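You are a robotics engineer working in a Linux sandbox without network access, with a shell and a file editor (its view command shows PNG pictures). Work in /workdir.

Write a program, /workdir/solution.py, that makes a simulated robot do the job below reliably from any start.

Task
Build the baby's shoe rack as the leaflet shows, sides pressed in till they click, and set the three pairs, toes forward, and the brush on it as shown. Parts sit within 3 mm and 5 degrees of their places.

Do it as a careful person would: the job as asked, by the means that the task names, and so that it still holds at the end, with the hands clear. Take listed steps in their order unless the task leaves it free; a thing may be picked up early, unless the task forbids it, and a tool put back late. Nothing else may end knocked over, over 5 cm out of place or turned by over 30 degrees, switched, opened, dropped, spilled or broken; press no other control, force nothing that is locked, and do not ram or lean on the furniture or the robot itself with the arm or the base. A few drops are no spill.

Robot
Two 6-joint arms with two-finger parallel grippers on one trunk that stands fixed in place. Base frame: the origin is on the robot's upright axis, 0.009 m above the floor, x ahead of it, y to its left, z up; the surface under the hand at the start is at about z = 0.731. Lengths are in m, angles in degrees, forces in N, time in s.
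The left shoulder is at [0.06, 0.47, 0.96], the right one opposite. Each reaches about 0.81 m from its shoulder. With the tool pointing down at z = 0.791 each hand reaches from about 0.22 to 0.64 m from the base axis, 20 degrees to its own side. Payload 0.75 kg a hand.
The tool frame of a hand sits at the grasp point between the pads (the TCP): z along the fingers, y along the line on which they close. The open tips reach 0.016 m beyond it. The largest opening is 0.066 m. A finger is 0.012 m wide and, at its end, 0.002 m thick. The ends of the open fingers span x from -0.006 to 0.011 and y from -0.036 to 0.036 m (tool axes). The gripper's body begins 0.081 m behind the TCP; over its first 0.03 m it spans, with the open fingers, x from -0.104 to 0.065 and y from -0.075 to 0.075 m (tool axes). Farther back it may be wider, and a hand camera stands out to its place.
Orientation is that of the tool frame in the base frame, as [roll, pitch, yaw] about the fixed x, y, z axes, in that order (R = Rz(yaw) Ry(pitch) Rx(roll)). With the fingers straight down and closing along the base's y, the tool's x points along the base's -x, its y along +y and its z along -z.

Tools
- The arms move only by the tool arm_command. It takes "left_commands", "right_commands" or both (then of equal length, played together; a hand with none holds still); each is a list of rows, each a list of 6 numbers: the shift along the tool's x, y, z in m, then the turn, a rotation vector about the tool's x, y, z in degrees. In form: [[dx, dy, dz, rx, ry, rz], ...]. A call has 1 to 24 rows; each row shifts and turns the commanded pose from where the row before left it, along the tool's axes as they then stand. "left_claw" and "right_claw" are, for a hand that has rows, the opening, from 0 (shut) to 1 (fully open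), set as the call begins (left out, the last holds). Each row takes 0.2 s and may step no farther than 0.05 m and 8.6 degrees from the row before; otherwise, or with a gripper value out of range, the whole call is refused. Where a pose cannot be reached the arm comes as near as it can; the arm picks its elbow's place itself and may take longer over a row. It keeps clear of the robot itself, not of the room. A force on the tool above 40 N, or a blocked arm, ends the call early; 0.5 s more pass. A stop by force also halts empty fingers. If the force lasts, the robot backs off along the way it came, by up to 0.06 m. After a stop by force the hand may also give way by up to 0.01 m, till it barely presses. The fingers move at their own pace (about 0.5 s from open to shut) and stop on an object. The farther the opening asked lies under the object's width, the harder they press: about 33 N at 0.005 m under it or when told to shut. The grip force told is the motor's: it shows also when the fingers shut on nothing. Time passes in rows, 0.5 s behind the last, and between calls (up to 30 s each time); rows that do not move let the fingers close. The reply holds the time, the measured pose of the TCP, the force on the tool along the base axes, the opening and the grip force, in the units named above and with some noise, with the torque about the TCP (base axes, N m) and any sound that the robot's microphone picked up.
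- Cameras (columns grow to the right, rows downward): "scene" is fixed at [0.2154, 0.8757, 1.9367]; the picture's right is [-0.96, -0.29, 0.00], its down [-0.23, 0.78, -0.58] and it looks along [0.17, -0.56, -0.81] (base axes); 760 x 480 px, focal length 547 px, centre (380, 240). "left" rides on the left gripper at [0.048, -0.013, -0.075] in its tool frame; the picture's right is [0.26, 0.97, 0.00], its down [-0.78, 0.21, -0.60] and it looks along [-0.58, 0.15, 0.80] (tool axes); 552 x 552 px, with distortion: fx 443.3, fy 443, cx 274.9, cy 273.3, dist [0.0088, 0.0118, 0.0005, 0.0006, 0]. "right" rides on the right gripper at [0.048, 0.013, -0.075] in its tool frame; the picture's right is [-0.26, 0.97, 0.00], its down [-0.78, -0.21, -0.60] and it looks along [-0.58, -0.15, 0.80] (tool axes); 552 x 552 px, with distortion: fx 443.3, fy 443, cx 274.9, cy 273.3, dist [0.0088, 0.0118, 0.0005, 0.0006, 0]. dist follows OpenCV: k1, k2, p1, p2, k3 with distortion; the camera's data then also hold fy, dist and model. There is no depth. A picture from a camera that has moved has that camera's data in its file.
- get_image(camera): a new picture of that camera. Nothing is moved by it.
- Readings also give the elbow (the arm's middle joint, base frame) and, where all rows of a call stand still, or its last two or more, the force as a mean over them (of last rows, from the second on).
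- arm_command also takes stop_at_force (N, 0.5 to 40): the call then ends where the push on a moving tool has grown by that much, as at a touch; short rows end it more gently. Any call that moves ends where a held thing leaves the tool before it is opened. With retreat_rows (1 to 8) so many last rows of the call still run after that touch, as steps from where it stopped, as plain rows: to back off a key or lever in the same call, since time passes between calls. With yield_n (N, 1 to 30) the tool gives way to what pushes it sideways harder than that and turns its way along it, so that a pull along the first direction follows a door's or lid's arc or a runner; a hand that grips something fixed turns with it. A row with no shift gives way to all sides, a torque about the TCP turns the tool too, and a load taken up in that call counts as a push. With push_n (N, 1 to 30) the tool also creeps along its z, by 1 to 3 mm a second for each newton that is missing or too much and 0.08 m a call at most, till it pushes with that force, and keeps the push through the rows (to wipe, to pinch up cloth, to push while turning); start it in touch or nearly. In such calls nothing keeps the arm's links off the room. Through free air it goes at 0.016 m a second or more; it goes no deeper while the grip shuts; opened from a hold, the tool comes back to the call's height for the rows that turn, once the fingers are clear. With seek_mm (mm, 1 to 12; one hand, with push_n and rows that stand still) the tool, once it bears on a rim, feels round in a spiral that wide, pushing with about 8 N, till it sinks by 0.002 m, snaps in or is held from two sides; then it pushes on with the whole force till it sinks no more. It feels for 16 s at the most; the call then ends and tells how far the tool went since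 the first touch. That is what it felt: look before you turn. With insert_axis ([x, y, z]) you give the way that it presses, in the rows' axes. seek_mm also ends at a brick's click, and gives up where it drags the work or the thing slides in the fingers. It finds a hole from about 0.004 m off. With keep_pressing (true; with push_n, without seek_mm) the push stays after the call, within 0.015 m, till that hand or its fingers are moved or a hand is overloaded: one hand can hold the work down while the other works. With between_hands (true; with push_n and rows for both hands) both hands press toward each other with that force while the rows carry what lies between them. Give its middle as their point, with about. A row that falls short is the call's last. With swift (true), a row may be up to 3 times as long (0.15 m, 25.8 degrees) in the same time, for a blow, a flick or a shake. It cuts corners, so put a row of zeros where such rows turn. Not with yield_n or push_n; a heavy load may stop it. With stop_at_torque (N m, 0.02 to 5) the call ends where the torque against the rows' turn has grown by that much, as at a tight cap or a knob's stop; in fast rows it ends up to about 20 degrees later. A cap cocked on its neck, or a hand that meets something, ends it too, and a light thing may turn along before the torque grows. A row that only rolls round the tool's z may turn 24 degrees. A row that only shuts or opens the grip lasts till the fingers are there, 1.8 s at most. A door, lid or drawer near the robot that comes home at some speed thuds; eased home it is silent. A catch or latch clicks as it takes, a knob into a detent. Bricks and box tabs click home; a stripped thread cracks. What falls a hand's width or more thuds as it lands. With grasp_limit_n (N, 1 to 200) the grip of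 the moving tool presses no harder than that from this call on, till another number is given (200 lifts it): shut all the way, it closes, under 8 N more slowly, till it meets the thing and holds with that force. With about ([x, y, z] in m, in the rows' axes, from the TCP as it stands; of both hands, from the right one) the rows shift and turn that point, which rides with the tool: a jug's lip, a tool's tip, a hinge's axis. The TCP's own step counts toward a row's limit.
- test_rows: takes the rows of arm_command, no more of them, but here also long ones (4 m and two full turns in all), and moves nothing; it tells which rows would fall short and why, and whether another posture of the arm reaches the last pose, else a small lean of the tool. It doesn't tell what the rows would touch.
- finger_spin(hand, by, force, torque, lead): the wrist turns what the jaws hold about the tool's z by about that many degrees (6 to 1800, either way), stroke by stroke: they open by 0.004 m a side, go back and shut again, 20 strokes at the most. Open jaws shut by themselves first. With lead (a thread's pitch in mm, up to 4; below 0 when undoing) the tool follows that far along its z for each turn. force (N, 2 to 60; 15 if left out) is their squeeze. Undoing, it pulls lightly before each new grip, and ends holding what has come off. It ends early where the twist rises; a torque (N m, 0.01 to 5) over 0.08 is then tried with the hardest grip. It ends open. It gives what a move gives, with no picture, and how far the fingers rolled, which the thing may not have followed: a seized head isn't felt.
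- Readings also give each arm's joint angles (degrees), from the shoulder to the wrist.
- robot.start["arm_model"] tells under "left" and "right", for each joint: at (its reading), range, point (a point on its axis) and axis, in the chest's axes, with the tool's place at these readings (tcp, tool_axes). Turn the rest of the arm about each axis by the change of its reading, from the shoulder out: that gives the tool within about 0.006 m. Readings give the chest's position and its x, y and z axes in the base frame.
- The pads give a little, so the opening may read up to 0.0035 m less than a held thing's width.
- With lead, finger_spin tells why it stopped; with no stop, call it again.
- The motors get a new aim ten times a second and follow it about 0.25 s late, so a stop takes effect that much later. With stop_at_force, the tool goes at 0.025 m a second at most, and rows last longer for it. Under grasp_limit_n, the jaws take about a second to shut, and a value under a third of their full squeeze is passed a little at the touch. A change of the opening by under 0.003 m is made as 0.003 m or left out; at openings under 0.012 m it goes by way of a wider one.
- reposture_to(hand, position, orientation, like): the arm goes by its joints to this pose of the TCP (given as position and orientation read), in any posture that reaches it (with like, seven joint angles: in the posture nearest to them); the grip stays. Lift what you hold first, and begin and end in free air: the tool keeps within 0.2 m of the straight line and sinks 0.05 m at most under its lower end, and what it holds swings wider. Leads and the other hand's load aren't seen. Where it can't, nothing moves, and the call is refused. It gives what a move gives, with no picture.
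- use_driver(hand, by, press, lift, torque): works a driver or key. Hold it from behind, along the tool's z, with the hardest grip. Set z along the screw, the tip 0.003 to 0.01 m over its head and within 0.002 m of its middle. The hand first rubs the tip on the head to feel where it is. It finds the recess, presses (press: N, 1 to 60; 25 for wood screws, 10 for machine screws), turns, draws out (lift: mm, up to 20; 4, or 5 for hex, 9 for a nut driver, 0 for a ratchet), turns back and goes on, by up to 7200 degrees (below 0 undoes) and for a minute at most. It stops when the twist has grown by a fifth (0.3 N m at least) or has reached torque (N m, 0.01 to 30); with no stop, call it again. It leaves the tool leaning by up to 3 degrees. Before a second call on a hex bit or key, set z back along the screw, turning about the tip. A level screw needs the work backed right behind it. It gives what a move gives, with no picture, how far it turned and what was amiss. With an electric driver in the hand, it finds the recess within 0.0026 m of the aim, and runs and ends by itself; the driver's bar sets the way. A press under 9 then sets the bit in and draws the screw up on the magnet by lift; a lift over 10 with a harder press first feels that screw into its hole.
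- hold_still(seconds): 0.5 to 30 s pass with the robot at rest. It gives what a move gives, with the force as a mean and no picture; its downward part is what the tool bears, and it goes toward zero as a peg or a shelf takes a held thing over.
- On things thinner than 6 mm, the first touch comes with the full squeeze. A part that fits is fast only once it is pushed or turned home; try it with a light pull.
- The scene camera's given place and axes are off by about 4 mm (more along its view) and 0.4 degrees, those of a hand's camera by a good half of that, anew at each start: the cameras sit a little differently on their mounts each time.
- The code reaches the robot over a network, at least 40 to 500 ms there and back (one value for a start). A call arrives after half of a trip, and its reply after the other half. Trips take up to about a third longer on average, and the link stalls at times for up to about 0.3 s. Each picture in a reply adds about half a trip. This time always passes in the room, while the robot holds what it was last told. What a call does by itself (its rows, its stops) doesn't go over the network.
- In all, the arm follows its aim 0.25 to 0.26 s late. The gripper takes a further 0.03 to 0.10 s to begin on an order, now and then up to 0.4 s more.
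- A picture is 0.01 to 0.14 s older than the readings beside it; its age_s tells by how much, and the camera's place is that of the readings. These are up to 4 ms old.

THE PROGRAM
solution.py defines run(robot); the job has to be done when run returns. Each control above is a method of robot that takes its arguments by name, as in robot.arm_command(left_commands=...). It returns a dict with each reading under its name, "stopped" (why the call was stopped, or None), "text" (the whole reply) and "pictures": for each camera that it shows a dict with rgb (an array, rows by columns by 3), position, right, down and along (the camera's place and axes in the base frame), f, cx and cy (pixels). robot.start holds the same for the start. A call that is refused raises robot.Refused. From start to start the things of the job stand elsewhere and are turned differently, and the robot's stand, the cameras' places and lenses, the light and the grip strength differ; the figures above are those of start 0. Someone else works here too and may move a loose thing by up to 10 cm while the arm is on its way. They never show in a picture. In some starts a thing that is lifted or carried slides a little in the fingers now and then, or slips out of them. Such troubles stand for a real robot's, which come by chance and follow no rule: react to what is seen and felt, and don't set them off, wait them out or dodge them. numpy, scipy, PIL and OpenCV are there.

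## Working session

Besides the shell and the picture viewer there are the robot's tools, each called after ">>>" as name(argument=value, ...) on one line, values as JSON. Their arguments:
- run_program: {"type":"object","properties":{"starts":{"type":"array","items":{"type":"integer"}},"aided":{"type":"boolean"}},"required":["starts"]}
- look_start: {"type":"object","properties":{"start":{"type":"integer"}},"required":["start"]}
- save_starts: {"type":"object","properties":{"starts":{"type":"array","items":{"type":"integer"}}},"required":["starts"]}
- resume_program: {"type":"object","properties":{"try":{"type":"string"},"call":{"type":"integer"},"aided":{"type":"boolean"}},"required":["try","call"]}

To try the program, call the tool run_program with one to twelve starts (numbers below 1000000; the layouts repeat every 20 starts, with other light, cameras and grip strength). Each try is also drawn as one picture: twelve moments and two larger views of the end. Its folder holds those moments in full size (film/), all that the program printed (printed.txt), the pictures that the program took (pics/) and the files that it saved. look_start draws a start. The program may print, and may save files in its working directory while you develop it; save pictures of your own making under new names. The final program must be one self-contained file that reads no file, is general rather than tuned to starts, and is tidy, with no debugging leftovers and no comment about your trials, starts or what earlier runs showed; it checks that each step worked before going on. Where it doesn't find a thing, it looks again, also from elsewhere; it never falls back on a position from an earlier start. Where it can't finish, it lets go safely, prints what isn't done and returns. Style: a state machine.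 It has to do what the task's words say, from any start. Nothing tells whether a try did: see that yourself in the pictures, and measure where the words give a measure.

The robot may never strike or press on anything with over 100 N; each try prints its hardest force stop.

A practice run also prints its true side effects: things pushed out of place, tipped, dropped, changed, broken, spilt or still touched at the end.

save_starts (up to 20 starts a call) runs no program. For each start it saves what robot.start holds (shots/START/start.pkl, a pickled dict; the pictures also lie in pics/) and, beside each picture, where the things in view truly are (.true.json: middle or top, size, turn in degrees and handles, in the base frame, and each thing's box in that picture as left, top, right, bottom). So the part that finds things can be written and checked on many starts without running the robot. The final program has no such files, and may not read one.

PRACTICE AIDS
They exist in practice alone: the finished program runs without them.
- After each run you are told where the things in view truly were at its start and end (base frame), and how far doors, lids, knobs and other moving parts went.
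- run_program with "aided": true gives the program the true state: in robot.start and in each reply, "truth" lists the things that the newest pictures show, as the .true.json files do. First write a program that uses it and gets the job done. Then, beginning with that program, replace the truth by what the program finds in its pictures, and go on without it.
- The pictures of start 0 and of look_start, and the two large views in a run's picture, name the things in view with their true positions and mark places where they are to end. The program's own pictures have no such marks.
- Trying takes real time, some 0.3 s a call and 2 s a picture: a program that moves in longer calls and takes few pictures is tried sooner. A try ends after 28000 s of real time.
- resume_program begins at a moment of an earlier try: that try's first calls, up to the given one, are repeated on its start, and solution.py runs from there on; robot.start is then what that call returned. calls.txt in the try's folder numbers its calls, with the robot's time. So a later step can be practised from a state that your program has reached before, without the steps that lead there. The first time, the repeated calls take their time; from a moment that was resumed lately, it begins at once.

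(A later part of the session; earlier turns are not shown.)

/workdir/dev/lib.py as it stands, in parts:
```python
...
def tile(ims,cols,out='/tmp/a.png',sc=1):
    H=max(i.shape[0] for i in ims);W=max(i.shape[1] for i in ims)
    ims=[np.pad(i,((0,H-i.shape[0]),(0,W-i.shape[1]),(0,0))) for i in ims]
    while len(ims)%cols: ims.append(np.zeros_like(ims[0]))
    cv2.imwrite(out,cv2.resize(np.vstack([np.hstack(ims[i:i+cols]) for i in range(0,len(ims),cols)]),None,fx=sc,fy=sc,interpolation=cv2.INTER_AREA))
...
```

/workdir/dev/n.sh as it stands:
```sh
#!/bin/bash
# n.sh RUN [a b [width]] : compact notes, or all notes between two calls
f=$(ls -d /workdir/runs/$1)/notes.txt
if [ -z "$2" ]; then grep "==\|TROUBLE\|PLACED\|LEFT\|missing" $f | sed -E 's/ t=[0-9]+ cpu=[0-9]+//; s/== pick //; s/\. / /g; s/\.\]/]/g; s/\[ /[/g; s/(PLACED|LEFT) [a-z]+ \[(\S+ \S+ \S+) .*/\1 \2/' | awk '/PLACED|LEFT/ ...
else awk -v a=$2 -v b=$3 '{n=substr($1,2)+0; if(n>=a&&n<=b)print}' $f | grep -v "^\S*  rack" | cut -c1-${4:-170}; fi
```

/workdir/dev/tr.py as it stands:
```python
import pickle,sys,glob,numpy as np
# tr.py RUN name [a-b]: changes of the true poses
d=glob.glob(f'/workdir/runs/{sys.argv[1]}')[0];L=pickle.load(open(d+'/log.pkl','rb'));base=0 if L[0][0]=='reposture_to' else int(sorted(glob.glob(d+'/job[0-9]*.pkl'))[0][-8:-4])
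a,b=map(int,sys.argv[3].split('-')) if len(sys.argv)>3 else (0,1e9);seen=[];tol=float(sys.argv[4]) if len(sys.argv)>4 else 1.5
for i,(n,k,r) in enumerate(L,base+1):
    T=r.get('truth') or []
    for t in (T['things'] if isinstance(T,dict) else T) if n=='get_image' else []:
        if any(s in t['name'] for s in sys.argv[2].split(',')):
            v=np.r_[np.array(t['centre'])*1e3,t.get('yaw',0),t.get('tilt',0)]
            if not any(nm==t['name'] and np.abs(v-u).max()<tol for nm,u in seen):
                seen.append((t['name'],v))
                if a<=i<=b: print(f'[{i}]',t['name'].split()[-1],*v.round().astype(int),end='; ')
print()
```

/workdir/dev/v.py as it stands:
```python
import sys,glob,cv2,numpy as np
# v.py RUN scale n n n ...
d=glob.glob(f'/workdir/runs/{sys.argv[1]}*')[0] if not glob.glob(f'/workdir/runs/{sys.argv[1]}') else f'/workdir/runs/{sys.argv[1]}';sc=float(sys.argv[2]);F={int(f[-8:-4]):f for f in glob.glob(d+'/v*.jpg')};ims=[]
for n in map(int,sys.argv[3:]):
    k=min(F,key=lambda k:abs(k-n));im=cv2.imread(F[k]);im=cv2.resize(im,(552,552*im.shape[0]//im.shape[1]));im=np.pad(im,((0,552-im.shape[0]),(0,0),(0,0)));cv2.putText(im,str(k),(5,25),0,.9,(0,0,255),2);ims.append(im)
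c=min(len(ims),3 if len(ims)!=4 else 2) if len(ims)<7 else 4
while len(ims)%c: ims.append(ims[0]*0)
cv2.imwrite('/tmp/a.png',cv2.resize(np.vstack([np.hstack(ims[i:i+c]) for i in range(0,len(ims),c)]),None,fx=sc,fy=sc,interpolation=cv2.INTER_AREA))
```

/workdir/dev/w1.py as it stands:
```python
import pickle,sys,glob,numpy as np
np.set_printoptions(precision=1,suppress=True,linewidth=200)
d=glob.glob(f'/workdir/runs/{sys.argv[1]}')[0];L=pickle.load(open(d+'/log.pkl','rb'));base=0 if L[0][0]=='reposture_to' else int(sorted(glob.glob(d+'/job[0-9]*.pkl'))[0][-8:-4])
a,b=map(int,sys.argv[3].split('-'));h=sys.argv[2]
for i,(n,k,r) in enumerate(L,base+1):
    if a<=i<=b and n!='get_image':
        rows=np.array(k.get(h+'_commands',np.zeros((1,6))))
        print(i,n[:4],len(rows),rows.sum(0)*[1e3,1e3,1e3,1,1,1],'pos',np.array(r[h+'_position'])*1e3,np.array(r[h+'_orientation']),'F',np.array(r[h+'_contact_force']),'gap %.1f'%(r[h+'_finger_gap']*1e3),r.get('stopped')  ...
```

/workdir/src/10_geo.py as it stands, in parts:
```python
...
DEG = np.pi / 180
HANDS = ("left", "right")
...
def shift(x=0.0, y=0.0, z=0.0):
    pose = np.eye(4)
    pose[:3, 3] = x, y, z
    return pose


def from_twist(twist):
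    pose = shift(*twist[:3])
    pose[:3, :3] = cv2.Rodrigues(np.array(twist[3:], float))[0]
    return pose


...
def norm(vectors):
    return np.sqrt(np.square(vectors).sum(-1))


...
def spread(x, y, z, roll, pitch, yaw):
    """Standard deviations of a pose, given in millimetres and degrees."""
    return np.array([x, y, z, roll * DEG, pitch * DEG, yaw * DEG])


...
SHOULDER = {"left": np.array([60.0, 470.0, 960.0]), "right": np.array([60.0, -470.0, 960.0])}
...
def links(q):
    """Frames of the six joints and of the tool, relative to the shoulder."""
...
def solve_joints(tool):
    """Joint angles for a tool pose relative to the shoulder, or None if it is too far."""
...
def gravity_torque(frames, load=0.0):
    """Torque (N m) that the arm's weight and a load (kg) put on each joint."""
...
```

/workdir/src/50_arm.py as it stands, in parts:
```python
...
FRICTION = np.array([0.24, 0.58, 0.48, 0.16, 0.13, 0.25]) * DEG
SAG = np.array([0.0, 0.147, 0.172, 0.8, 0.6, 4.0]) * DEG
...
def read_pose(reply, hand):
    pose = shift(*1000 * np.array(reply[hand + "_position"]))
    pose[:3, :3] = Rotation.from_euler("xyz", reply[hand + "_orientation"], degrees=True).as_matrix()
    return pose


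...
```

View /tmp/a.png

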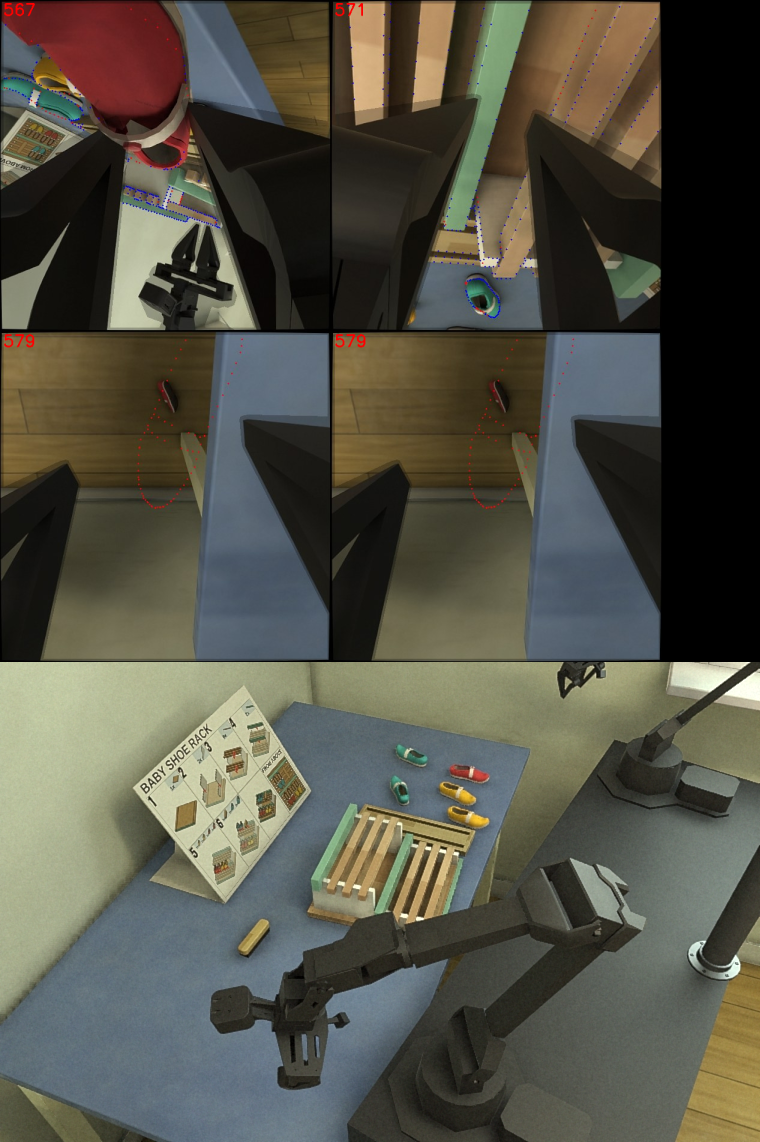

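```bash
cd /workdir/dev; ./n.sh 023_start105 398 455 130 | grep -v "view l pl\|view r" | head -44; python3 tr.py 023_start105 slat 405-452 2; python3 v.py 023_start105 0.6 408 411 413 417 420 426
```

```text
[398] PLACED slat [-0.43 -0.46 -0.33 -0.67 0.19 -0.02] 0.38
[398] == pick t=675 cpu=53 slat 7 left lean-40 roll24 at[ 0. -0. 10.] cost 10.03 from [596. 93. -0.] to [382. 479. 0.]
[409]  home 4 0.79 q2 57
[410]  view l sl7:0.98/39/3.8 si3:0.89/9/1.0 sh15:0.86/36/2.0 sh17:0.64/64/2.4 sh16!:0.42/24/0.9 sh18:0.80/44/0.8
[411] take hover miss [0.73 0.28 0.01] at grasp [ 0.45 -0.1 0.26 0.13 -0.08 -0.18] [-2.7 1.35 1.45]
[412] closed 16.20 of 18.32
[413]  view l sh15:0.96/27/2.1 sh17!:0.60/53/3.3 sh18:0.76/21/0.8 sl7!:0.90/36/2.4
[413] in hand [-0.13 0.17 0.47 -0.22 -0.1 -0.01] 20.92 gap 16.20
[415]  view l sh17:0.65/20/1.3 sh16:0.88/16/1.2 sh18:1.00/12/0.1 sl7!:0.75/38/1.8
[415] in hand [-0.13 0.16 0.46 -0.22 -0.1 -0.01] 29.24 gap 14.90
[418]  view l sl7!:0.14/44/2.2
[418] in hand [-0.13 0.16 0.46 -0.22 -0.1 -0.01] 29.26 gap 14.90
[420]  home 1 1.42 q2 95
[421]  view l ra11:0.77/13/0.9 sl7!:0.72/41/2.4
[422] in hand [-0.14 0.16 0.46 -0.22 -0.1 -0.01] 29.26 gap 14.90
[422] over 0.43
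[424] lowered 5.08 [-0.37 0.31 5.08 0.1 0.59 -0.25] [-2.76 -0.21 11.34]
[427]  home 1 1.46 q2 95
[428]  view l sl7!:0.72/40/2.3
[429] in hand [-0.13 0.15 0.46 -0.22 -0.1 -0.01] 29.27 gap 14.90
[429] over 1.53
[432] lowered 5.10 [-0.1 -0.62 5.1 -0.1 0.44 -0.34] [-3.41 -0.28 11.36]
[435]  home 1 1.74 q2 95
[436]  view l sl7!:0.72/40/2.3
[437] in hand [-0.13 0.15 0.46 -0.22 -0.1 -0.01] 29.27 gap 14.90
[437] over 1.94
[440] lowered 5.00 [-0.37 -0.65 5. 0.08 0.49 -0.16] [-2.75 -0.32 11.44]
[443]  home 1 0.45 q2 95
[444]  view l ra11:1.00/10/0.7 sl7!:0.72/40/2.3
[445] in hand [-0.12 0.15 0.46 -0.22 -0.1 -0.01] 29.27 gap 14.90
[445] over 0.86
[448] lowered 5.10 [-0.2 0.39 5.1 0.03 0.29 -0.16] [-3.3 0.3 11.99]
[449] TROUBLE set_down the slat doesn't go into its place
[451] == unload t=758
[413] slat 593 93 753 72 11; [415] slat 588 95 802 72 23; [418] slat 372 482 806 -64 23; [421] slat 376 481 755 -63 23; [428] slat 375 481 757 -63 23; 
```

View /tmp/a.png

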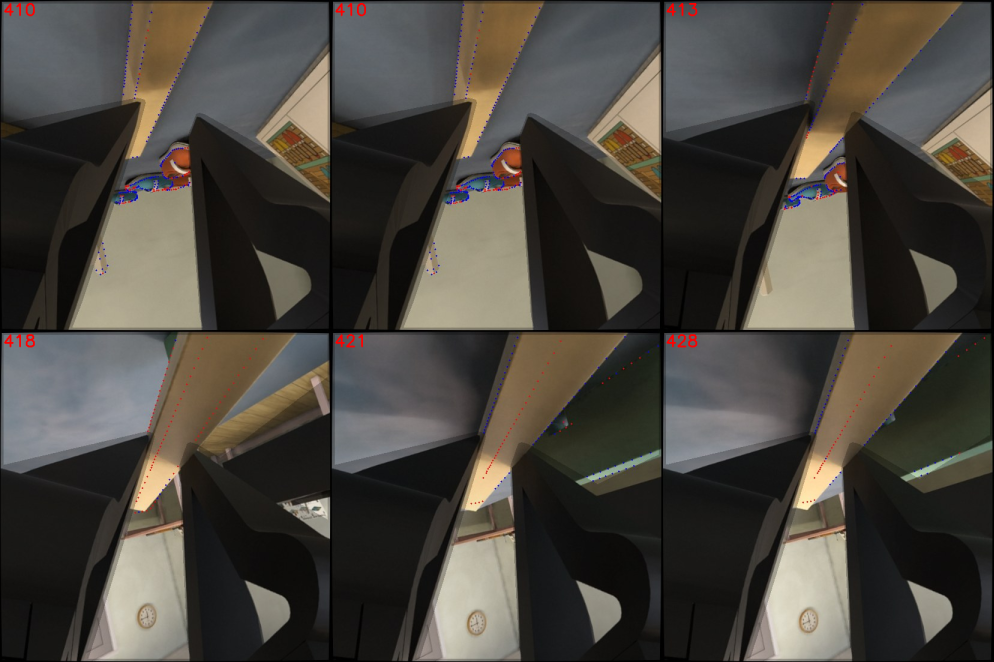

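```bash
cd /workdir/dev; ./n.sh 023_start104 | head -14 | tail -8; ./n.sh 023_start104 385 425 130 | grep -v "view" | head -24; python3 tr.py 023_start104 slat 385-425 1; python3 v.py 023_start104 0.9 403 404
```

```text
[116] side 4 right lean-0 roll0 at[0 34 72] cost 3.61 from [374 -172 5] to [387 8 16] -> LEFT 1.04 -2.09 -0.02
[142] side 4 left lean-0 roll0 at[0 34 72] cost 0.07 from [389 10 16] SLOT [-105 0 5] -> PLACED -0.05 0.5 0.31
[182] side 3 right lean-0 roll0 at[0 34 72] cost 0.01 from [377 -124 5] SLOT [105 -0 5] -> PLACED 0.2 0.13 0.81
[225] slat 5 left lean-0 roll0 at[0 0 7] cost 0.00 from [315 364 -0] SLOT [-0 -110 29] -> PLACED 0.01 0.52 0.16
[265] slat 6 left lean-0 roll0 at[0 0 7] cost 0.00 from [370 362 -0] SLOT [0 -78 29] -> PLACED 0.37 0.25 0.4
[305] slat 9 left lean-0 roll0 at[0 0 7] cost 0.00 from [496 421 -0] SLOT [0 -46 29]
[318] TROUBLE pick the left arm was stopped: stopped in row 8 (left hand): the held thing left the tool; the commanded pose is now the measured one
[325] == survey t=593
[386] in hand [-0.47 0.04 -0.55 -0.17 0.35 0.01] 1.33 gap 14.80
[389] in hand [-0.42 0.03 -0.82 -0.28 0.23 -0.02] 1.64 gap 14.80
[395] inspected [-1.12 -0.11 -0.93 -0. 0.07 0.07] 0.31
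[398]  home 2 0.78 q2 61
[400] in hand [-0.71 -0.05 -0.74 0.17 -0. 0.06] 0.58 gap 14.80
[400] over 1.07
[405] lowered 8.37 [ 1.39 0.68 8.37 0.33 -0.39 -0.17] [-0.38 1.22 7.73]
[410]  home 1 0.71 q2 61
[412] in hand [-0.78 -0.1 -0.74 0.09 0.2 0.12] 0.56 gap 14.80
[412] over 1.21
[417] lowered 8.32 [ 1.83 0.37 8.31 0.18 -0.49 -0.32] [-1.07 2.35 8.88]
[422]  home 1 0.59 q2 62
[424] in hand [-0.66 -0.03 -0.66 0.47 0.48 0.14] 0.55 gap 14.80
[424] over 0.47
[386] slat 514 408 807 -97 90; [389] slat 415 35 894 82 90; [391] slat 413 35 864 82 90; [399] slat 414 35 851 82 90; [408] slat 414 36 851 83 89; [411] slat 415 37 850 83 90; [420] slat 286 54 777 82 0; [420] slat 414 36 850 83 90; 
```

View /tmp/a.png

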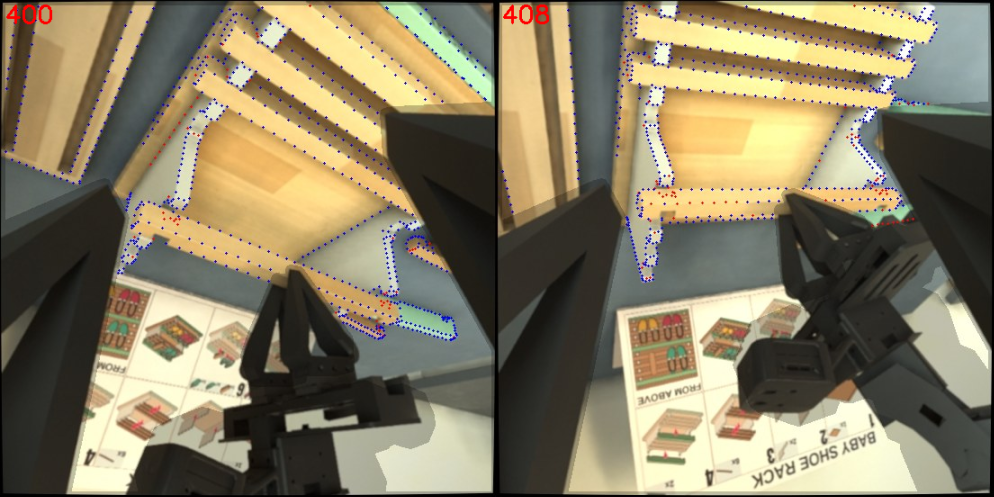

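```bash
cd /workdir/dev; ./n.sh 023_start100 | grep -v "survey\|missing" | tail -n +12; python3 w1.py 023_start100 right 920-925 | cut -c1-170; python3 tr.py 023_start100 brush 900-1020 2;  ./n.sh 023_start108 | grep -v "survey\|missing" | tail -n +2 | cut -c1-130
```

```text
[480] shoe 16 right lean-0 roll0 at[0 12 11] cost 3.71 from [589 -359 -1] to [304 40 45] -> LEFT 0.4 -0.64 -0.04
[510] shoe 16 left lean-0 roll0 at[0 12 11] cost 0.00 from [305 41 45] SLOT [-74 -77 45] -> LEFT 0.98 -1.82 -0.13
[545] shoe 16 left lean-0 roll0 at[0 12 11] cost 0.01 from [312 196 45] SLOT [-74 -76 45] -> PLACED 0.34 -1.05 -0.12
[577] shoe 15 right lean-40 roll0 at[0 12 11] cost 6.42 from [646 -94 -1] to [436 77 100] -> LEFT -0 -1.29 -0.04
[606] shoe 15 left lean-0 roll0 at[0 12 11] cost 0.00 from [437 78 100] SLOT [-26 -76 45] -> PLACED -0.18 -1.05 -0.06
[640] shoe 13 right lean-30 roll0 at[0 12 11] cost 3.35 from [291 -199 -1] SLOT [26 -77 45]
[667] TROUBLE insert the right arm can't reach
[669] == carry shoe 13 right lean-30 roll-3 at[0 12 12] cost 3.50 from [310 94 69] to [305 70 45] -> LEFT 0.14 -0.34 -0.12
[682] shoe 13 left lean-0 roll0 at[0 12 11] cost 0.01 from [305 70 45] SLOT [26 -76 45] -> PLACED 0.56 -0.52 -0.05
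[713] shoe 14 right lean10 roll0 at[0 12 11] cost 0.62 from [384 -367 -1] SLOT [74 -76 45] -> PLACED 0.92 0.89 -0.12
[787] shoe 18 right lean20 roll0 at[0 12 11] cost 4.72 from [410 -248 -1] to [435 55 100] -> LEFT -1.23 0.98 0.02
[812] shoe 18 left lean10 roll0 at[0 12 11] cost 0.15 from [435 54 100] SLOT [-74 54 100] -> PLACED 0.95 -0.93 -0.13
[846] shoe 17 right lean30 roll0 at[0 12 11] cost 5.02 from [546 -199 -0] to [435 66 100] -> LEFT 0.05 2.68 -0.01
[872] shoe 17 left lean-0 roll0 at[0 12 11] cost 0.13 from [438 67 100] SLOT [-26 53 100] -> PLACED 0.16 -0.15 -0.04
[907] brush 19 right lean40 roll0 at[0 0 18] cost 3.44 from [501 -383 -1] SLOT [50 52 100]
[924] TROUBLE carry the right arm was stopped: stopped in row 5 (right hand): the held thing left the tool; the commanded pose is now the measured one
[1013] == unload t=1733
920 arm_ 8 [ 40.3   0.3 -51.4  -0.   -0.2   0.1] pos [ 491.  -388.4  814.6] [177.7 -39.5  57.6] F [ 1.3 -0.4 -1.5] gap 21.0   
922 arm_ 1 [0. 0. 0. 0. 0. 0.] pos [ 491.5 -388.5  815.7] [177.6 -39.6  57.6] F [ 1.9 -0.9 -2.2] gap 21.0   
923 arm_ 1 [0. 0. 0. 0. 0. 0.] pos [ 491.4 -388.5  815.7] [177.6 -39.6  57.6] F [ 2.1 -0.4 -1.7] gap 21.0   
924 arm_ 24 [ 186.2  107.2   -9.8   23.3   -7.  -148.1] pos [ 491.3 -390.7  958.4] [177.7 -38.5  56.9] F [-0.4  0.2 -1.9] gap 0.0 stopped in row 5 (right hand): the held 
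925 arm_ 3 [0. 0. 0. 0. 0. 0.] pos [ 490.9 -390.8  958.3] [177.8 -38.3  56.9] F [-0.5 -0.2 -0.1] gap 0.0   
[921] brush 500 -385 803 141 0; [929] brush 461 -343 744 -28 180; 
[64] shoe 15 left lean-40 roll-24 at[1 12 13] cost 7.60 from [626 33 -0] to [601 447 0] -> LEFT 2.87 -3.43 -0.04
[93] side 3 right lean10 roll0 at[0 34 72] cost 3.61 from [395 -164 5] to [398 56 16] -> LEFT 0.06 -0.53 -0.08
[120] side 3 left lean-0 roll0 at[0 34 72] cost 0.01 from [399 56 16] SLOT [-105 0 5] -> PLACED -0.02 0.16 0.37
[159] side 4 right lean-0 roll0 at[0 34 72] cost 0.01 from [391 -212 5] SLOT [105 0 5] -> PLACED 0.1 0.52 0.21
[204] slat 10 left lean-0 roll0 at[0 0 7] cost 0.00 from [476 284 -0] SLOT [0 -110 29] -> PLACED 0.07 0.06 0.17
[244] slat 6 left lean-0 roll0 at[0 0 7] cost 0.00 from [274 338 0] SLOT [0 -78 29] -> PLACED 0.18 0.2 -0.65
[303] slat 9 left lean-0 roll0 at[0 0 7] cost 0.01 from [420 328 0] SLOT [-0 -46 29] -> PLACED 0.33 -0.16 0.05
[344] slat 5 left lean10 roll0 at[0 0 7] cost 0.22 from [327 296 0] SLOT [0 20 84] -> PLACED 0.01 -0.25 -0.5
[383] slat 8 left lean20 roll0 at[0 0 7] cost 1.00 from [611 233 -0] SLOT [0 52 84] -> PLACED -0.06 -0.45 0.09
[427] slat 7 left lean-20 roll16 at[30 -1 7] cost 6.06 from [665 218 0] SLOT [-0 83 85] -> PLACED 0.11 -0.48 -0.32
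[470] rail 11 left lean30 roll0 at[0 0 22] cost 1.51 from [369 295 0] SLOT [0 116 84]
[564] TROUBLE insert the rail doesn't go into its place
[567] == carry rail 11 left lean29 roll-0 at[-0 -0 21] cost 0.59 from [516 14 172] SLOT [0 116 84]
[631] TROUBLE insert the rail doesn't go into its place
[633] == carry rail 11 left lean29 roll-0 at[-0 -0 21] cost 0.58 from [515 14 170] SLOT [-0 116 84]
[702] TROUBLE insert the rail doesn't go into its place
[703] == carry rail 11 left lean29 roll-0 at[-0 -0 21] cost 0.64 from [517 15 115] SLOT [0 116 84] -> PLACED -0.42 -0.64 -0.37
[724] rail 12 left lean-0 roll0 at[0 0 22] cost 2.06 from [537 293 0] SLOT [0 -12 31] -> PLACED -0.6 1.63 -0.8
[761] shoe 15 left lean-0 roll0 at[0 12 11] cost 0.10 from [597 446 -0] SLOT [-74 -76 45] -> LEFT 1.84 -0.82 -0.08
[801] shoe 15 left lean-0 roll0 at[0 12 11] cost 0.01 from [320 80 45] SLOT [-74 -76 45] -> PLACED 1.36 -0.36 -0.07
[835] shoe 16 right lean-0 roll0 at[0 12 11] cost 0.17 from [490 -352 -0] SLOT [-26 -76 45] -> PLACED -0.21 -1.06 -0.07
[868] shoe 14 right lean-0 roll0 at[0 12 11] cost 0.21 from [467 -509 -1] SLOT [26 -76 45] -> PLACED -1.04 -0.86 0
[901] shoe 13 right lean-0 roll0 at[0 12 11] cost 0.22 from [346 -508 0] SLOT [74 -77 45] -> PLACED 0.46 0.34 -0.04
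[934] shoe 17 right lean40 roll8 at[-0 12 9] cost 8.31 from [747 -295 -1] to [448 82 100] -> LEFT -0.69 2.34 -0.01
[965] shoe 17 left lean-0 roll0 at[0 12 11] cost 0.34 from [446 80 100] SLOT [-74 54 100] -> PLACED 0.67 0.05 -0.12
[1002] shoe 18 right lean10 roll0 at[0 12 11] cost 5.44 from [606 -183 -0] to [486 -458 0] -> LEFT 0.79 -1.1 0.02
[1028] shoe 18 right lean30 roll0 at[0 12 11] cost 1.68 from [488 -458 0] SLOT [-26 54 100] -> PLACED -0.77 0.99 -0.06
[1066] brush 19 right lean10 roll0 at[0 0 18] cost 0.17 from [360 -273 0] SLOT [50 52 100] -> PLACED 0.04 -0.96 -0.06
[1101] == review t=1774
```

```bash
cd /workdir/dev; ./n.sh 023_start108 480 545 130 | grep -v "view" | head -30; python3 w1.py 023_start108 left 496-512 | cut -c1-150;  python3 v.py 023_start108 0.9 510 520; ./n.sh 023_start100 925 945 200 | cut -c1-150 | head -12
```

```text
[480] closed 15.10 of 16.00
[481] in hand [-0.37 -0.12 0.18 0.03 0.41 0.05] 1.49 gap 15.10
[483] in hand [-0.37 -0.13 -0.03 -0.1 1.11 0.21] 1.99 gap 15.10
[485] in hand [-0.37 -0.13 -0.05 -0.11 1.08 0.2 ] 1.78 gap 15.10
[492] inspected [ 0.12 -0.16 0.08 -0.52 0.31 0.05] 0.35
[494]  home 1 0.80 q2 41
[496] in hand [ 0.08 -0.33 0.14 -0.86 0.24 0.08] 0.55 gap 15.10
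[496] over 0.91
[502] lowered 6.67 [-1.45 -0.87 6.67 -0.59 0.49 -0.1 ] [-0.51 0.34 1.52]
[511]  home 5 1.66 q2 41
[513] in hand [-0.14 -0.08 0.62 -0.2 -0.09 0.12] 0.48 gap 15.10
[513] over 1.30
[518] lowered 6.69 [-0.4 0.04 6.69 -0.13 0.27 -0.02] [-1.97 2.01 1.77]
[527]  home 5 2.55 q2 42
[529] in hand [ 0.31 -0.14 0.71 -0.22 -0.19 0.18] 0.47 gap 15.10
[529] over 2.40
[534]  home 4 0.94 q2 42
[536] in hand [ 0.25 -0.15 0.61 -0.21 0.65 0.15] 0.47 gap 15.10
[536] over 0.52
[538] lowered 20.08 [-0.51 -1.34 20.08 -0.4 0.31 -0.26] [-3.78 3.51 -0.89]
497 arm_ 4 [-4.6 -2.9  3.6 -0.2  0.3 -0.2] pos [514.2   9.8 878.4] [180.  -29.4 -87.5] F [ 0.1 -1.2  0.2] gap 15.1   
498 arm_ 4 [-2.1  0.   3.7 -0.  -0.   0. ] pos [515.3   9.7 876.8] [-180.   -29.6  -87.4] F [0.2 0.4 0.4] gap 15.1   
499 arm_ 3 [-0.8  0.   1.4 -0.  -0.   0. ] pos [515.3  10.8 873.3] [180.  -29.5 -87.4] F [-0.2 -0.4 -0.5] gap 15.1   
500 arm_ 4 [-1.7  0.   3.1 -0.  -0.   0. ] pos [515.3  10.7 870.7] [-179.9  -29.5  -87.5] F [1.4 0.3 0.8] gap 15.1   
501 arm_ 3 [-1.3  0.   2.3 -0.  -0.   0. ] pos [515.7  10.6 870.4] [-179.8  -29.6  -87.5] F [-0.2  0.2  1.6] gap 15.1   
502 arm_ 3 [-0.1  0.   0.2 -0.  -0.   0. ] pos [515.7  10.6 870.3] [-179.8  -29.6  -87.5] F [0.  0.3 1.4] gap 15.1   
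503 arm_ 8 [ 21.6  -3.7 -33.2   1.4   1.    0.4] pos [515.1  11.7 881.6] [179.2 -29.  -86.9] F [-0.6 -0.3 -1.8] gap 15.1   
504 arm_ 1 [0. 0. 0. 0. 0. 0.] pos [515.1  11.7 881.7] [179.2 -29.  -86.9] F [-0.2 -0.2 -1.3] gap 15.1   
506 arm_ 1 [-2.6  3.8  4.5 -0.2 -0.4  0.6] pos [515.   12.7 880.4] [179.6 -29.1 -86.9] F [ 4.6 -3.6 -1. ] gap 15.1   
507 arm_ 9 [-8.3  2.8 14.3 -1.  -0.5 -0.5] pos [515.2  12.  879.2] [180.  -29.1 -87. ] F [ 2.1 -1.  -0.9] gap 15.1   
508 arm_ 9 [ 0.3  0.8 -1.6 -0.   0.   0.1] pos [515.1  13.  879.5] [179.9 -29.4 -87.3] F [ 1.9 -1.4 -0.1] gap 15.1   
509 arm_ 9 [ 0.4  0.8 -1.1  0.  -0.1 -0. ] pos [513.9  12.4 881.3] [179.8 -29.  -87.3] F [-0.8  2.6 -0.6] gap 15.1   
510 arm_ 9 [-0.2  0.6 -0.7  0.1  0.  -0. ] pos [515.   11.3 884.8] [-179.9  -29.5  -87.4] F [ 0.1 -1.4 -0.1] gap 15.1   
511 arm_ 9 [-0.7  0.8 -0.1  0.  -0.1 -0. ] pos [514.7  10.9 884.7] [-179.9  -29.4  -87.4] F [ 0.2 -0.5  0.1] gap 15.1   
[929]  view r br19!:0.13/39/4.6
[932]  view r br19!:0.00/48/0.6
[932] == survey t=1563
[934]  view r ho1:1.00/22/0.7
[936]  view r 
[938]  view r ho1:1.00/20/0.4
[938] missing [19]
[938] == survey t=1574
[940]  view r 
[942]  view r ho1:1.00/10/0.3
[944]  view r 
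```

View /tmp/a.png

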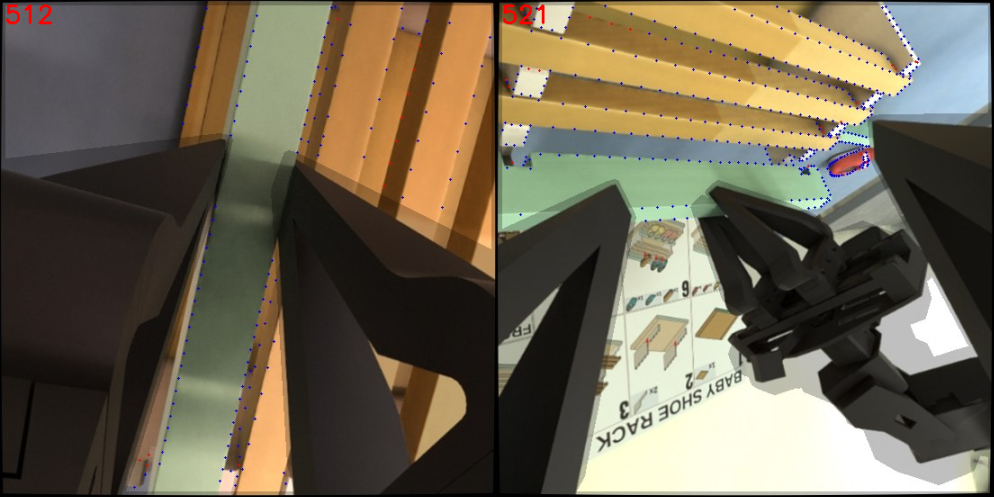

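```bash
cd /workdir/dev; cat harness.py | cut -c1-220; head -c 1500 j5.py
```

```text
# ---- development harness
import pickle, time, traceback, os, re
np.set_printoptions(suppress=True, linewidth=200, precision=2)
def fmt(x): return np.r_[x[:3], np.degrees(x[3:])].round(2)
class Recorder:
    def __init__(s, robot):
        s.robot, s.start, s.Refused, s.log, s.base, s.t = robot, robot.start, robot.Refused, [], 0, 0
    def __getattr__(s, name):
        def call(**k):
            r = getattr(s.robot, name)(**k); s.t = r.get('t', s.t)
            s.log.append((name, k, {**r, 'pictures': {c: {a: b for a, b in p.items() if a != 'rgb'} for c, p in r['pictures'].items()}}))
            extra = {a: b for a, b in r.items() if not a.startswith(('left_', 'right_', 'chest', 'left joints', 'right joints')) and a not in ('t', 'text', 'pictures', 'truth') and b}
            if extra: note('EXTRA', extra)
            return r
        return call
REC = [None]
def note(*a):
    r = REC[0]
    if r: open('notes.txt', 'a').write(f'[{r.base + len(r.log)}] ' + re.sub(' +', ' ', ' '.join(f'{x:.2f}' if isinstance(x, float) else str(x).replace('\n', '') for x in a)) + '\n')
    else: print(*a)
def wrap(cls, name, after):
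    f = getattr(cls, name)
    def g(*a, **k):
        r = f(*a, **k); after(r, *a, **k); return r
    setattr(cls, name, g)
def _obs(view, room, camera, *a, **k):
    im = np.uint8(view.rgb[:, :, ::-1] * (0.75 + 0.25 * view.clear[..., None])).copy(); s = ''
    for p, f in view.fits.items():
        if f:
            if f.count > 5: s += f' {p.shape.name[:2]}{room.parts.index(p)}{"" if f.good else "!"}:{f.share:.2f}/{f.count:.0f}/{f.surprise:.1f}'
            for q, h in zip(f.edges.pixel, f.hit): cv2.circle(im, (int(q[0] + .5), int(q[1] + .5)), 1, (255, 0, 0) if h else (0, 0, 255), -1)
    note('  view', camera.name[0], s)
    if REC[0]: cv2.imwrite(f'v{REC[0].base + len(REC[0].log):04d}.jpg', im, [1, 88])
wrap(Room, 'observe', _obs)
View.__getstate__ = lambda s: {**s.__dict__, 'rgb': np.uint8(s.rgb), 'chances': None, 'fits': {}} if PICKLING else s.__dict__
PICKLING = False
class Pick(pickle.Pickler):
    def persistent_id(s, o):
        if isinstance(o, Recorder): return 'robot'
        if isinstance(o, Slot): return [f'STEPS[{i}][{j}]' for i, s in enumerate(STEPS) for j, q in enumerate(s) if q is o][0]
        if isinstance(o, ShoeShape): return f'SHOES[{o.paint},{o.curve}]'
        if isinstance(o, BoxShape): return ([k for k, v in globals().items() if v is o] + ['PLINTH'])[0]
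        if isinstance(o, type) and globals().get(o.__name__) is o and o.__name__ != 'Rotation': return o.__name__
def save_job(job, name):
    global PICKLING
    PICKLING = True
    with open(name, 'wb') as f: Pick(f).dump(job)
    PICKLING = False
def load_job(name, robot):
    class U(pickle.Unpickler):
        def persistent_load(s, k): return robot if k == 'robot' else eval(k)
    return U(open(name, 'rb')).load()
def gdesc(g):
    t = g.tool; return f'lean{np.degrees(np.arctan2(t[2, 0], -t[2, 2])):.0f} roll{np.degrees(np.arcsin(t[2, 1])):.0f} at{apply(t, FINGERTIP).round()}'
def upgrade(job):
    R = job.room
    for k, v in dict(moves=0, troubles=0, searches=0).items(): job.__dict__.setdefault(k, v)
    for k, v in dict(pieces=R.parts[3:], clicked=False, front=R.plinth.pose[0, 3] - 135).items(): R.__dict__.setdefault(k, v)
    for p in R.parts:
        for k, v in dict(redos=0, misses=0, failed_grasps=[], home=p.pose[:3, 3]).items(): p.__dict__.setdefault(k, v)
    for a in R.arms:
        for k, v in dict(synced=True, grasp=None).items(): a.__dict__.setdefault(k, v)
        if not hasattr(a, 'glimpse'): a.glimpse = Frame(R.belief, None, np.eye(4), np.zeros(6)); a.commanded = links(a.aim)[6]; a.bias = np.zeros(6); a.lessons = 0
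    job.troubles = 0
    R.rack = PLINTH
    if len(R.built()) > 1: R.fill(R.built()[1].slot, R.built()[1])
_home = Arm.home_in
def _h(arm, *a, **k):
    n = len(REC[0].log); m = _home(arm, *a, **k); note('  home', len(REC[0].log) - n, float(norm(m * [1, 1, .4]).max()), 'q2', round(np.degrees(arm.tool.q[2]))); return m
Arm.home_in = _h
from j4 import *
for run in sys.argv[1:]:
    T=table(run);D={}
    for a,b in zip(T,T[1:]):
        if a.h==b.h and b.i==a.i+1 and len(a.rows)==len(b.rows)>4 and norm(a.P[:3,3]-b.P[:3,3])<9 and max(norm(a.F),norm(b.F))<4:
            d=b.x-a.x;Rz=turn(2,a.q[0])[:3,:3];D.setdefault((a.h[0],len(a.rows),int(np.digitize(a.q[2]/DEG,[45,62,90]))),[]).append(np.r_[d[:3]@Rz,d[3:]@Rz,b.e-a.e])
    for k,v in sorted(D.items()):
        if len(v)>3: print(run,k,len(v),(np.sqrt(np.mean(np.square(v),0))/2**.5).round(2))
```

```bash
cd /workdir/dev; cat lib.py | head -20; cat > j7.py <<'E'
from lib import *
import sys,glob,pickle
def series(run,h):
    L=pickle.load(open(glob.glob(f'/workdir/runs/{run}')[0]+'/log.pkl','rb'));cmd=None;aims=[];obs=[]
    for n,k,r in L:
        if n=='reposture_to' and k['hand']==h:
            M=shift(*np.array(k['position'])*1e3-SHOULDER[h]);M[:3,:3]=Rotation.from_euler('xyz',k['orientation'],degrees=True).as_matrix();cmd=M;aims.append(solve_joints(M))
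        elif n=='arm_command' and h+'_commands' in k and cmd is not None:
            rows=np.array(k[h+'_commands'])
            for row in rows:
                cmd=cmd@from_twist(row*spread(1e3,1e3,1e3,1,1,1));a=solve_joints(cmd);aims.append(aims[-1] if a is None else a)
            if r['stopped']: cmd=None;continue
            q=solve_joints(shift(*-SHOULDER[h])@read_pose(r,h))
            if q is not None and np.abs(rows).sum()>0: obs.append((len(aims)-1,q,gravity_torque(links(q)),norm(r[h+'_contact_force']),norm(rows[:,:3]).sum()*1e3,norm(rows[-3:,:3]).sum()*1e3))
    return np.array(aims),obs
if __name__=='__main__':
  for run in sys.argv[1:]:
    for h in HANDS:
        A,obs=series(run,h);obs=[o for o in obs if o[3]<7 and o[5]<8];I=[o[0] for o in obs];Q=np.array([o[1] for o in obs]);G=np.array([o[2] for o in obs])
        Fs=np.arange(0.02,1.3,0.02)[:,None]*DEG;s=np.tile(A[0],(len(Fs),1));S=[]
        for a in A: s=np.clip(s,a-Fs,a+Fs);S.append(s)
        S=np.array(S)[I];out=[]
        for j in range(6):
            X=np.c_[np.ones(len(I)),G[:,j]];Y=(Q[:,j,None]-S[:,:,j])/DEG;c=np.linalg.lstsq(X,Y,rcond=1e-6)[0];e=np.abs(Y-X@c).mean(0);b=e.argmin();out.append((Fs[b,0]/DEG,c[0,b]+(c[1,b]-SAG[j]/DEG)*G[:,j].mean(),e[b],np.abs(Y[:,int(FRICTION[j]/DEG/.02-.5)]-SAG[j]/DEG*G[:,j]).mean()))
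        o=np.array(out).T;print(run[-3:],h[0],len(I),'F',o[0],'off',o[1].round(2),'res',o[2].round(2),'now',o[3].round(2)[:3])
E
python3 j7.py 023_start10{0,1,2,4,5,7,8}
```

```text
import glob,pickle,time,sys
for f in sorted(glob.glob('/workdir/src/*.py'))+['/workdir/dev/harness.py']: exec(compile(open(f).read(),f,'exec'))
np.set_printoptions(suppress=True,linewidth=170,precision=3)
def fmt(x): return np.r_[x[:3],np.degrees(x[3:])].round(2)
def campose(p):
    M=shift(*np.array(p['position'])*1000);M[:3,:3]=Rotation.from_matrix(np.array([p['right'],p['down'],p['along']]).T).as_matrix();return M
def toolpose(r,h):
    M=shift(*np.array(r[h+'_position'])*1000);M[:3,:3]=Rotation.from_euler('xyz',r[h+'_orientation'],degrees=True).as_matrix();return M
def drawfit(im,f,sc=1):
    for p,h in zip(f.edges.pixel,f.hit): cv2.circle(im,(int((p[0]+.5)*sc),int((p[1]+.5)*sc)),1,(255,0,0) if h else (0,0,255),-1)
def tile(ims,cols,out='/tmp/a.png',sc=1):
    H=max(i.shape[0] for i in ims);W=max(i.shape[1] for i in ims)
    ims=[np.pad(i,((0,H-i.shape[0]),(0,W-i.shape[1]),(0,0))) for i in ims]
    while len(ims)%cols: ims.append(np.zeros_like(ims[0]))
    cv2.imwrite(out,cv2.resize(np.vstack([np.hstack(ims[i:i+cols]) for i in range(0,len(ims),cols)]),None,fx=sc,fy=sc,interpolation=cv2.INTER_AREA))
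class Replay:
    class Refused(Exception): pass
    def __init__(s,run):
        import json
        s.d=f'/workdir/runs/{run}';s.L=pickle.load(open(s.d+'/log.pkl','rb'));s.i=0;fs=sorted(glob.glob(s.d+'/pics/*.png'),key=lambda f:int(f.split('/')[-1].split('_')[0]))[3:];s.f={}
100 l 167 F [0.26 0.7  0.42 0.12 0.02 0.24] off [-0.14  0.08  0.13 -0.01 -0.15 -0.1 ] res [0.09 0.14 0.23 0.17 0.21 0.18] now [0.15 0.19 0.26]
100 r 92 F [0.28 0.7  0.38 0.26 0.18 0.42] off [ 0.13  0.07 -0.31  0.17  0.2  -0.1 ] res [0.07 0.16 0.33 0.29 0.26 0.29] now [0.17 0.18 0.37]
101 l 121 F [0.28 0.72 0.48 0.14 0.16 0.3 ] off [-0.1   0.04  0.22  0.21 -0.24 -0.14] res [0.06 0.16 0.2  0.12 0.22 0.13] now [0.08 0.2  0.26]
101 r 25 F [0.26 0.58 0.4  0.08 0.02 0.26] off [ 0.12 -0.   -0.1   0.1   0.23  0.04] res [0.05 0.16 0.28 0.15 0.23 0.22] now [0.12 0.18 0.28]
102 l 226 F [0.32 0.8  0.5  0.12 0.12 0.2 ] off [-0.18 -0.04  0.45  0.37 -0.08 -0.35] res [0.15 0.22 0.37 0.17 0.26 0.24] now [0.18 0.3  0.51]
102 r 149 F [0.14 0.68 0.76 0.14 0.24 0.44] off [ 0.2   0.8  -1.05  0.19  0.42 -0.01] res [0.12 0.37 0.64 0.18 0.39 0.29] now [0.16 0.75 1.25]
104 l 264 F [0.24 0.76 0.42 0.1  0.04 0.28] off [-0.06 -0.16  0.48  0.08 -0.25 -0.16] res [0.12 0.37 0.71 0.12 0.44 0.14] now [0.13 0.43 0.71]
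104 r 28 F [0.22 0.62 0.32 0.16 0.06 0.38] off [-0.17  0.07 -0.08 -0.   -0.    0.03] res [0.12 0.18 0.26 0.21 0.18 0.15] now [0.17 0.18 0.29]
105 l 114 F [0.34 0.68 0.06 0.18 0.14 0.4 ] off [-0.05  0.51 -0.6   0.13 -0.04 -0.07] res [0.11 0.16 0.22 0.11 0.21 0.18] now [0.12 0.44 0.44]
105 r 22 F [0.18 0.8  0.26 0.1  0.06 0.54] off [ 0.12  0.14 -0.18 -0.02  0.15  0.17] res [0.07 0.13 0.17 0.09 0.17 0.15] now [0.1  0.16 0.21]
107 l 177 F [0.24 0.98 0.42 0.2  0.08 0.38] off [ 0.06  0.3  -0.21  0.1   0.4  -0.03] res [0.07 0.17 0.31 0.14 0.26 0.18] now [0.09 0.2  0.35]
107 r 158 F [0.3  0.56 0.34 0.16 0.14 0.24] off [-0.01 -0.07  0.55  0.04 -0.63 -0.1 ] res [0.11 0.23 0.34 0.18 0.25 0.26] now [0.12 0.32 0.67]
108 l 281 F [0.2  0.68 0.12 0.06 0.14 0.02] off [-0.12 -0.36  0.8   0.03 -0.7  -0.03] res [0.08 0.22 0.53 0.14 0.31 0.26] now [0.16 0.48 1.1 ]
108 r 82 F [0.26 0.62 0.26 0.14 0.08 0.3 ] off [-0.06  0.18 -0.1   0.03 -0.24 -0.06] res [0.08 0.18 0.26 0.14 0.24 0.22] now [0.1  0.24 0.3 ]
```

```bash
cd /workdir/dev; python3 w1.py 023_start104 left 398-406 | cut -c1-130; python3 w1.py 023_start105 left 420-425 | cut -c1-130;  python3 w1.py 023_start108 left 494-503 1| cut -c45-220
```

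```text
398 arm_ 9 [-0.2 -1.7  1.2  0.   0.   0.1] pos [413.7  31.2 866.5] [178.9   9.   84.1] F [0.4 0.8 1.2] gap 14.8   
401 arm_ 4 [ 2.9  1.2  5.3  0.1  0.1 -0.2] pos [414.1  30.3 862.1] [178.8   9.2  83.9] F [ 0.9 -0.9  0.7] gap 14.8   
402 arm_ 4 [ 0.7 -0.1  4.3  0.  -0.   0. ] pos [413.9  31.1 857.5] [178.8   9.2  83.8] F [ 1.2 -0.1  1. ] gap 14.8   
403 arm_ 4 [ 0.7 -0.1  4.5  0.  -0.   0. ] pos [414.   31.2 855.9] [178.7   9.2  83.8] F [0.7 0.9 4.5] gap 14.8   
404 arm_ 3 [ 0.2 -0.   1.6  0.  -0.   0. ] pos [414.1  31.1 855.9] [178.7   9.3  83.8] F [0.1 2.5 8. ] gap 14.8   
405 arm_ 3 [-0.   0.  -0.1 -0.  -0.   0. ] pos [414.1  31.  855.9] [178.7   9.3  83.8] F [0.4 1.5 8.4] gap 14.8   
406 arm_ 8 [ -9.    5.8 -36.4  -1.6  -1.   -0.3] pos [413.7  32.4 866.3] [179.5   8.4  84.2] F [ 1.2 -0.4 -1. ] gap 14.8   
420 arm_ 9 [ 3.5 -1.   1.9  0.3 -0.2  0.3] pos [386.1 475.9 772. ] [151.6  37.1 -78. ] F [-1.7  0.5  0.9] gap 14.9   
423 arm_ 5 [ 3.9 -2.2  4.9 -0.2 -0.   0.2] pos [385.5 476.1 770.6] [151.1  37.5 -78.5] F [-2.   0.3 10.1] gap 14.9   
424 arm_ 3 [ 0.7 -0.4  0.8 -0.  -0.  -0. ] pos [385.6 476.2 770.6] [151.1  37.6 -78.6] F [-2.5  0.5 11.9] gap 14.9   
425 arm_ 8 [-10.9   8.8  -9.9  -0.1   0.    0.4] pos [381.7 476.4 774.7] [150.6  37.4 -79. ] F [ 1.8 -1.  -2.1] gap 14.9   
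os [514.8  11.9 882.6] [179.8 -28.7 -86.9] F [-0.4  0.1  0. ] gap 15.1   [ 38.8  54.6   0.   40.5  23.   66.6 126.1]
os [514.2   9.8 878.4] [180.  -29.4 -87.5] F [ 0.1 -1.2  0.2] gap 15.1   [ 38.8  54.8   0.   41.3  24.   65.5 124.7]
os [515.3   9.7 876.8] [-180.   -29.6  -87.4] F [0.2 0.4 0.4] gap 15.1   [ 38.8  54.9   0.   41.6  24.2  65.  124.6]
os [515.3  10.8 873.3] [180.  -29.5 -87.4] F [-0.2 -0.4 -0.5] gap 15.1   [ 38.7  54.9   0.   42.1  24.2  64.6 124.3]
os [515.3  10.7 870.7] [-179.9  -29.5  -87.5] F [1.4 0.3 0.8] gap 15.1   [ 38.7  55.    0.   42.3  24.3  64.2 124.1]
os [515.7  10.6 870.4] [-179.8  -29.6  -87.5] F [-0.2  0.2  1.6] gap 15.1   [ 38.7  55.1   0.   42.4  24.3  64.  124. ]
os [515.7  10.6 870.3] [-179.8  -29.6  -87.5] F [0.  0.3 1.4] gap 15.1   [ 38.7  55.1   0.   42.4  24.3  64.  124. ]
0.4] pos [515.1  11.7 881.6] [179.2 -29.  -86.9] F [-0.6 -0.3 -1.8] gap 15.1   [ 38.6  55.2   0.   39.8  23.8  67.3 125.5]
```

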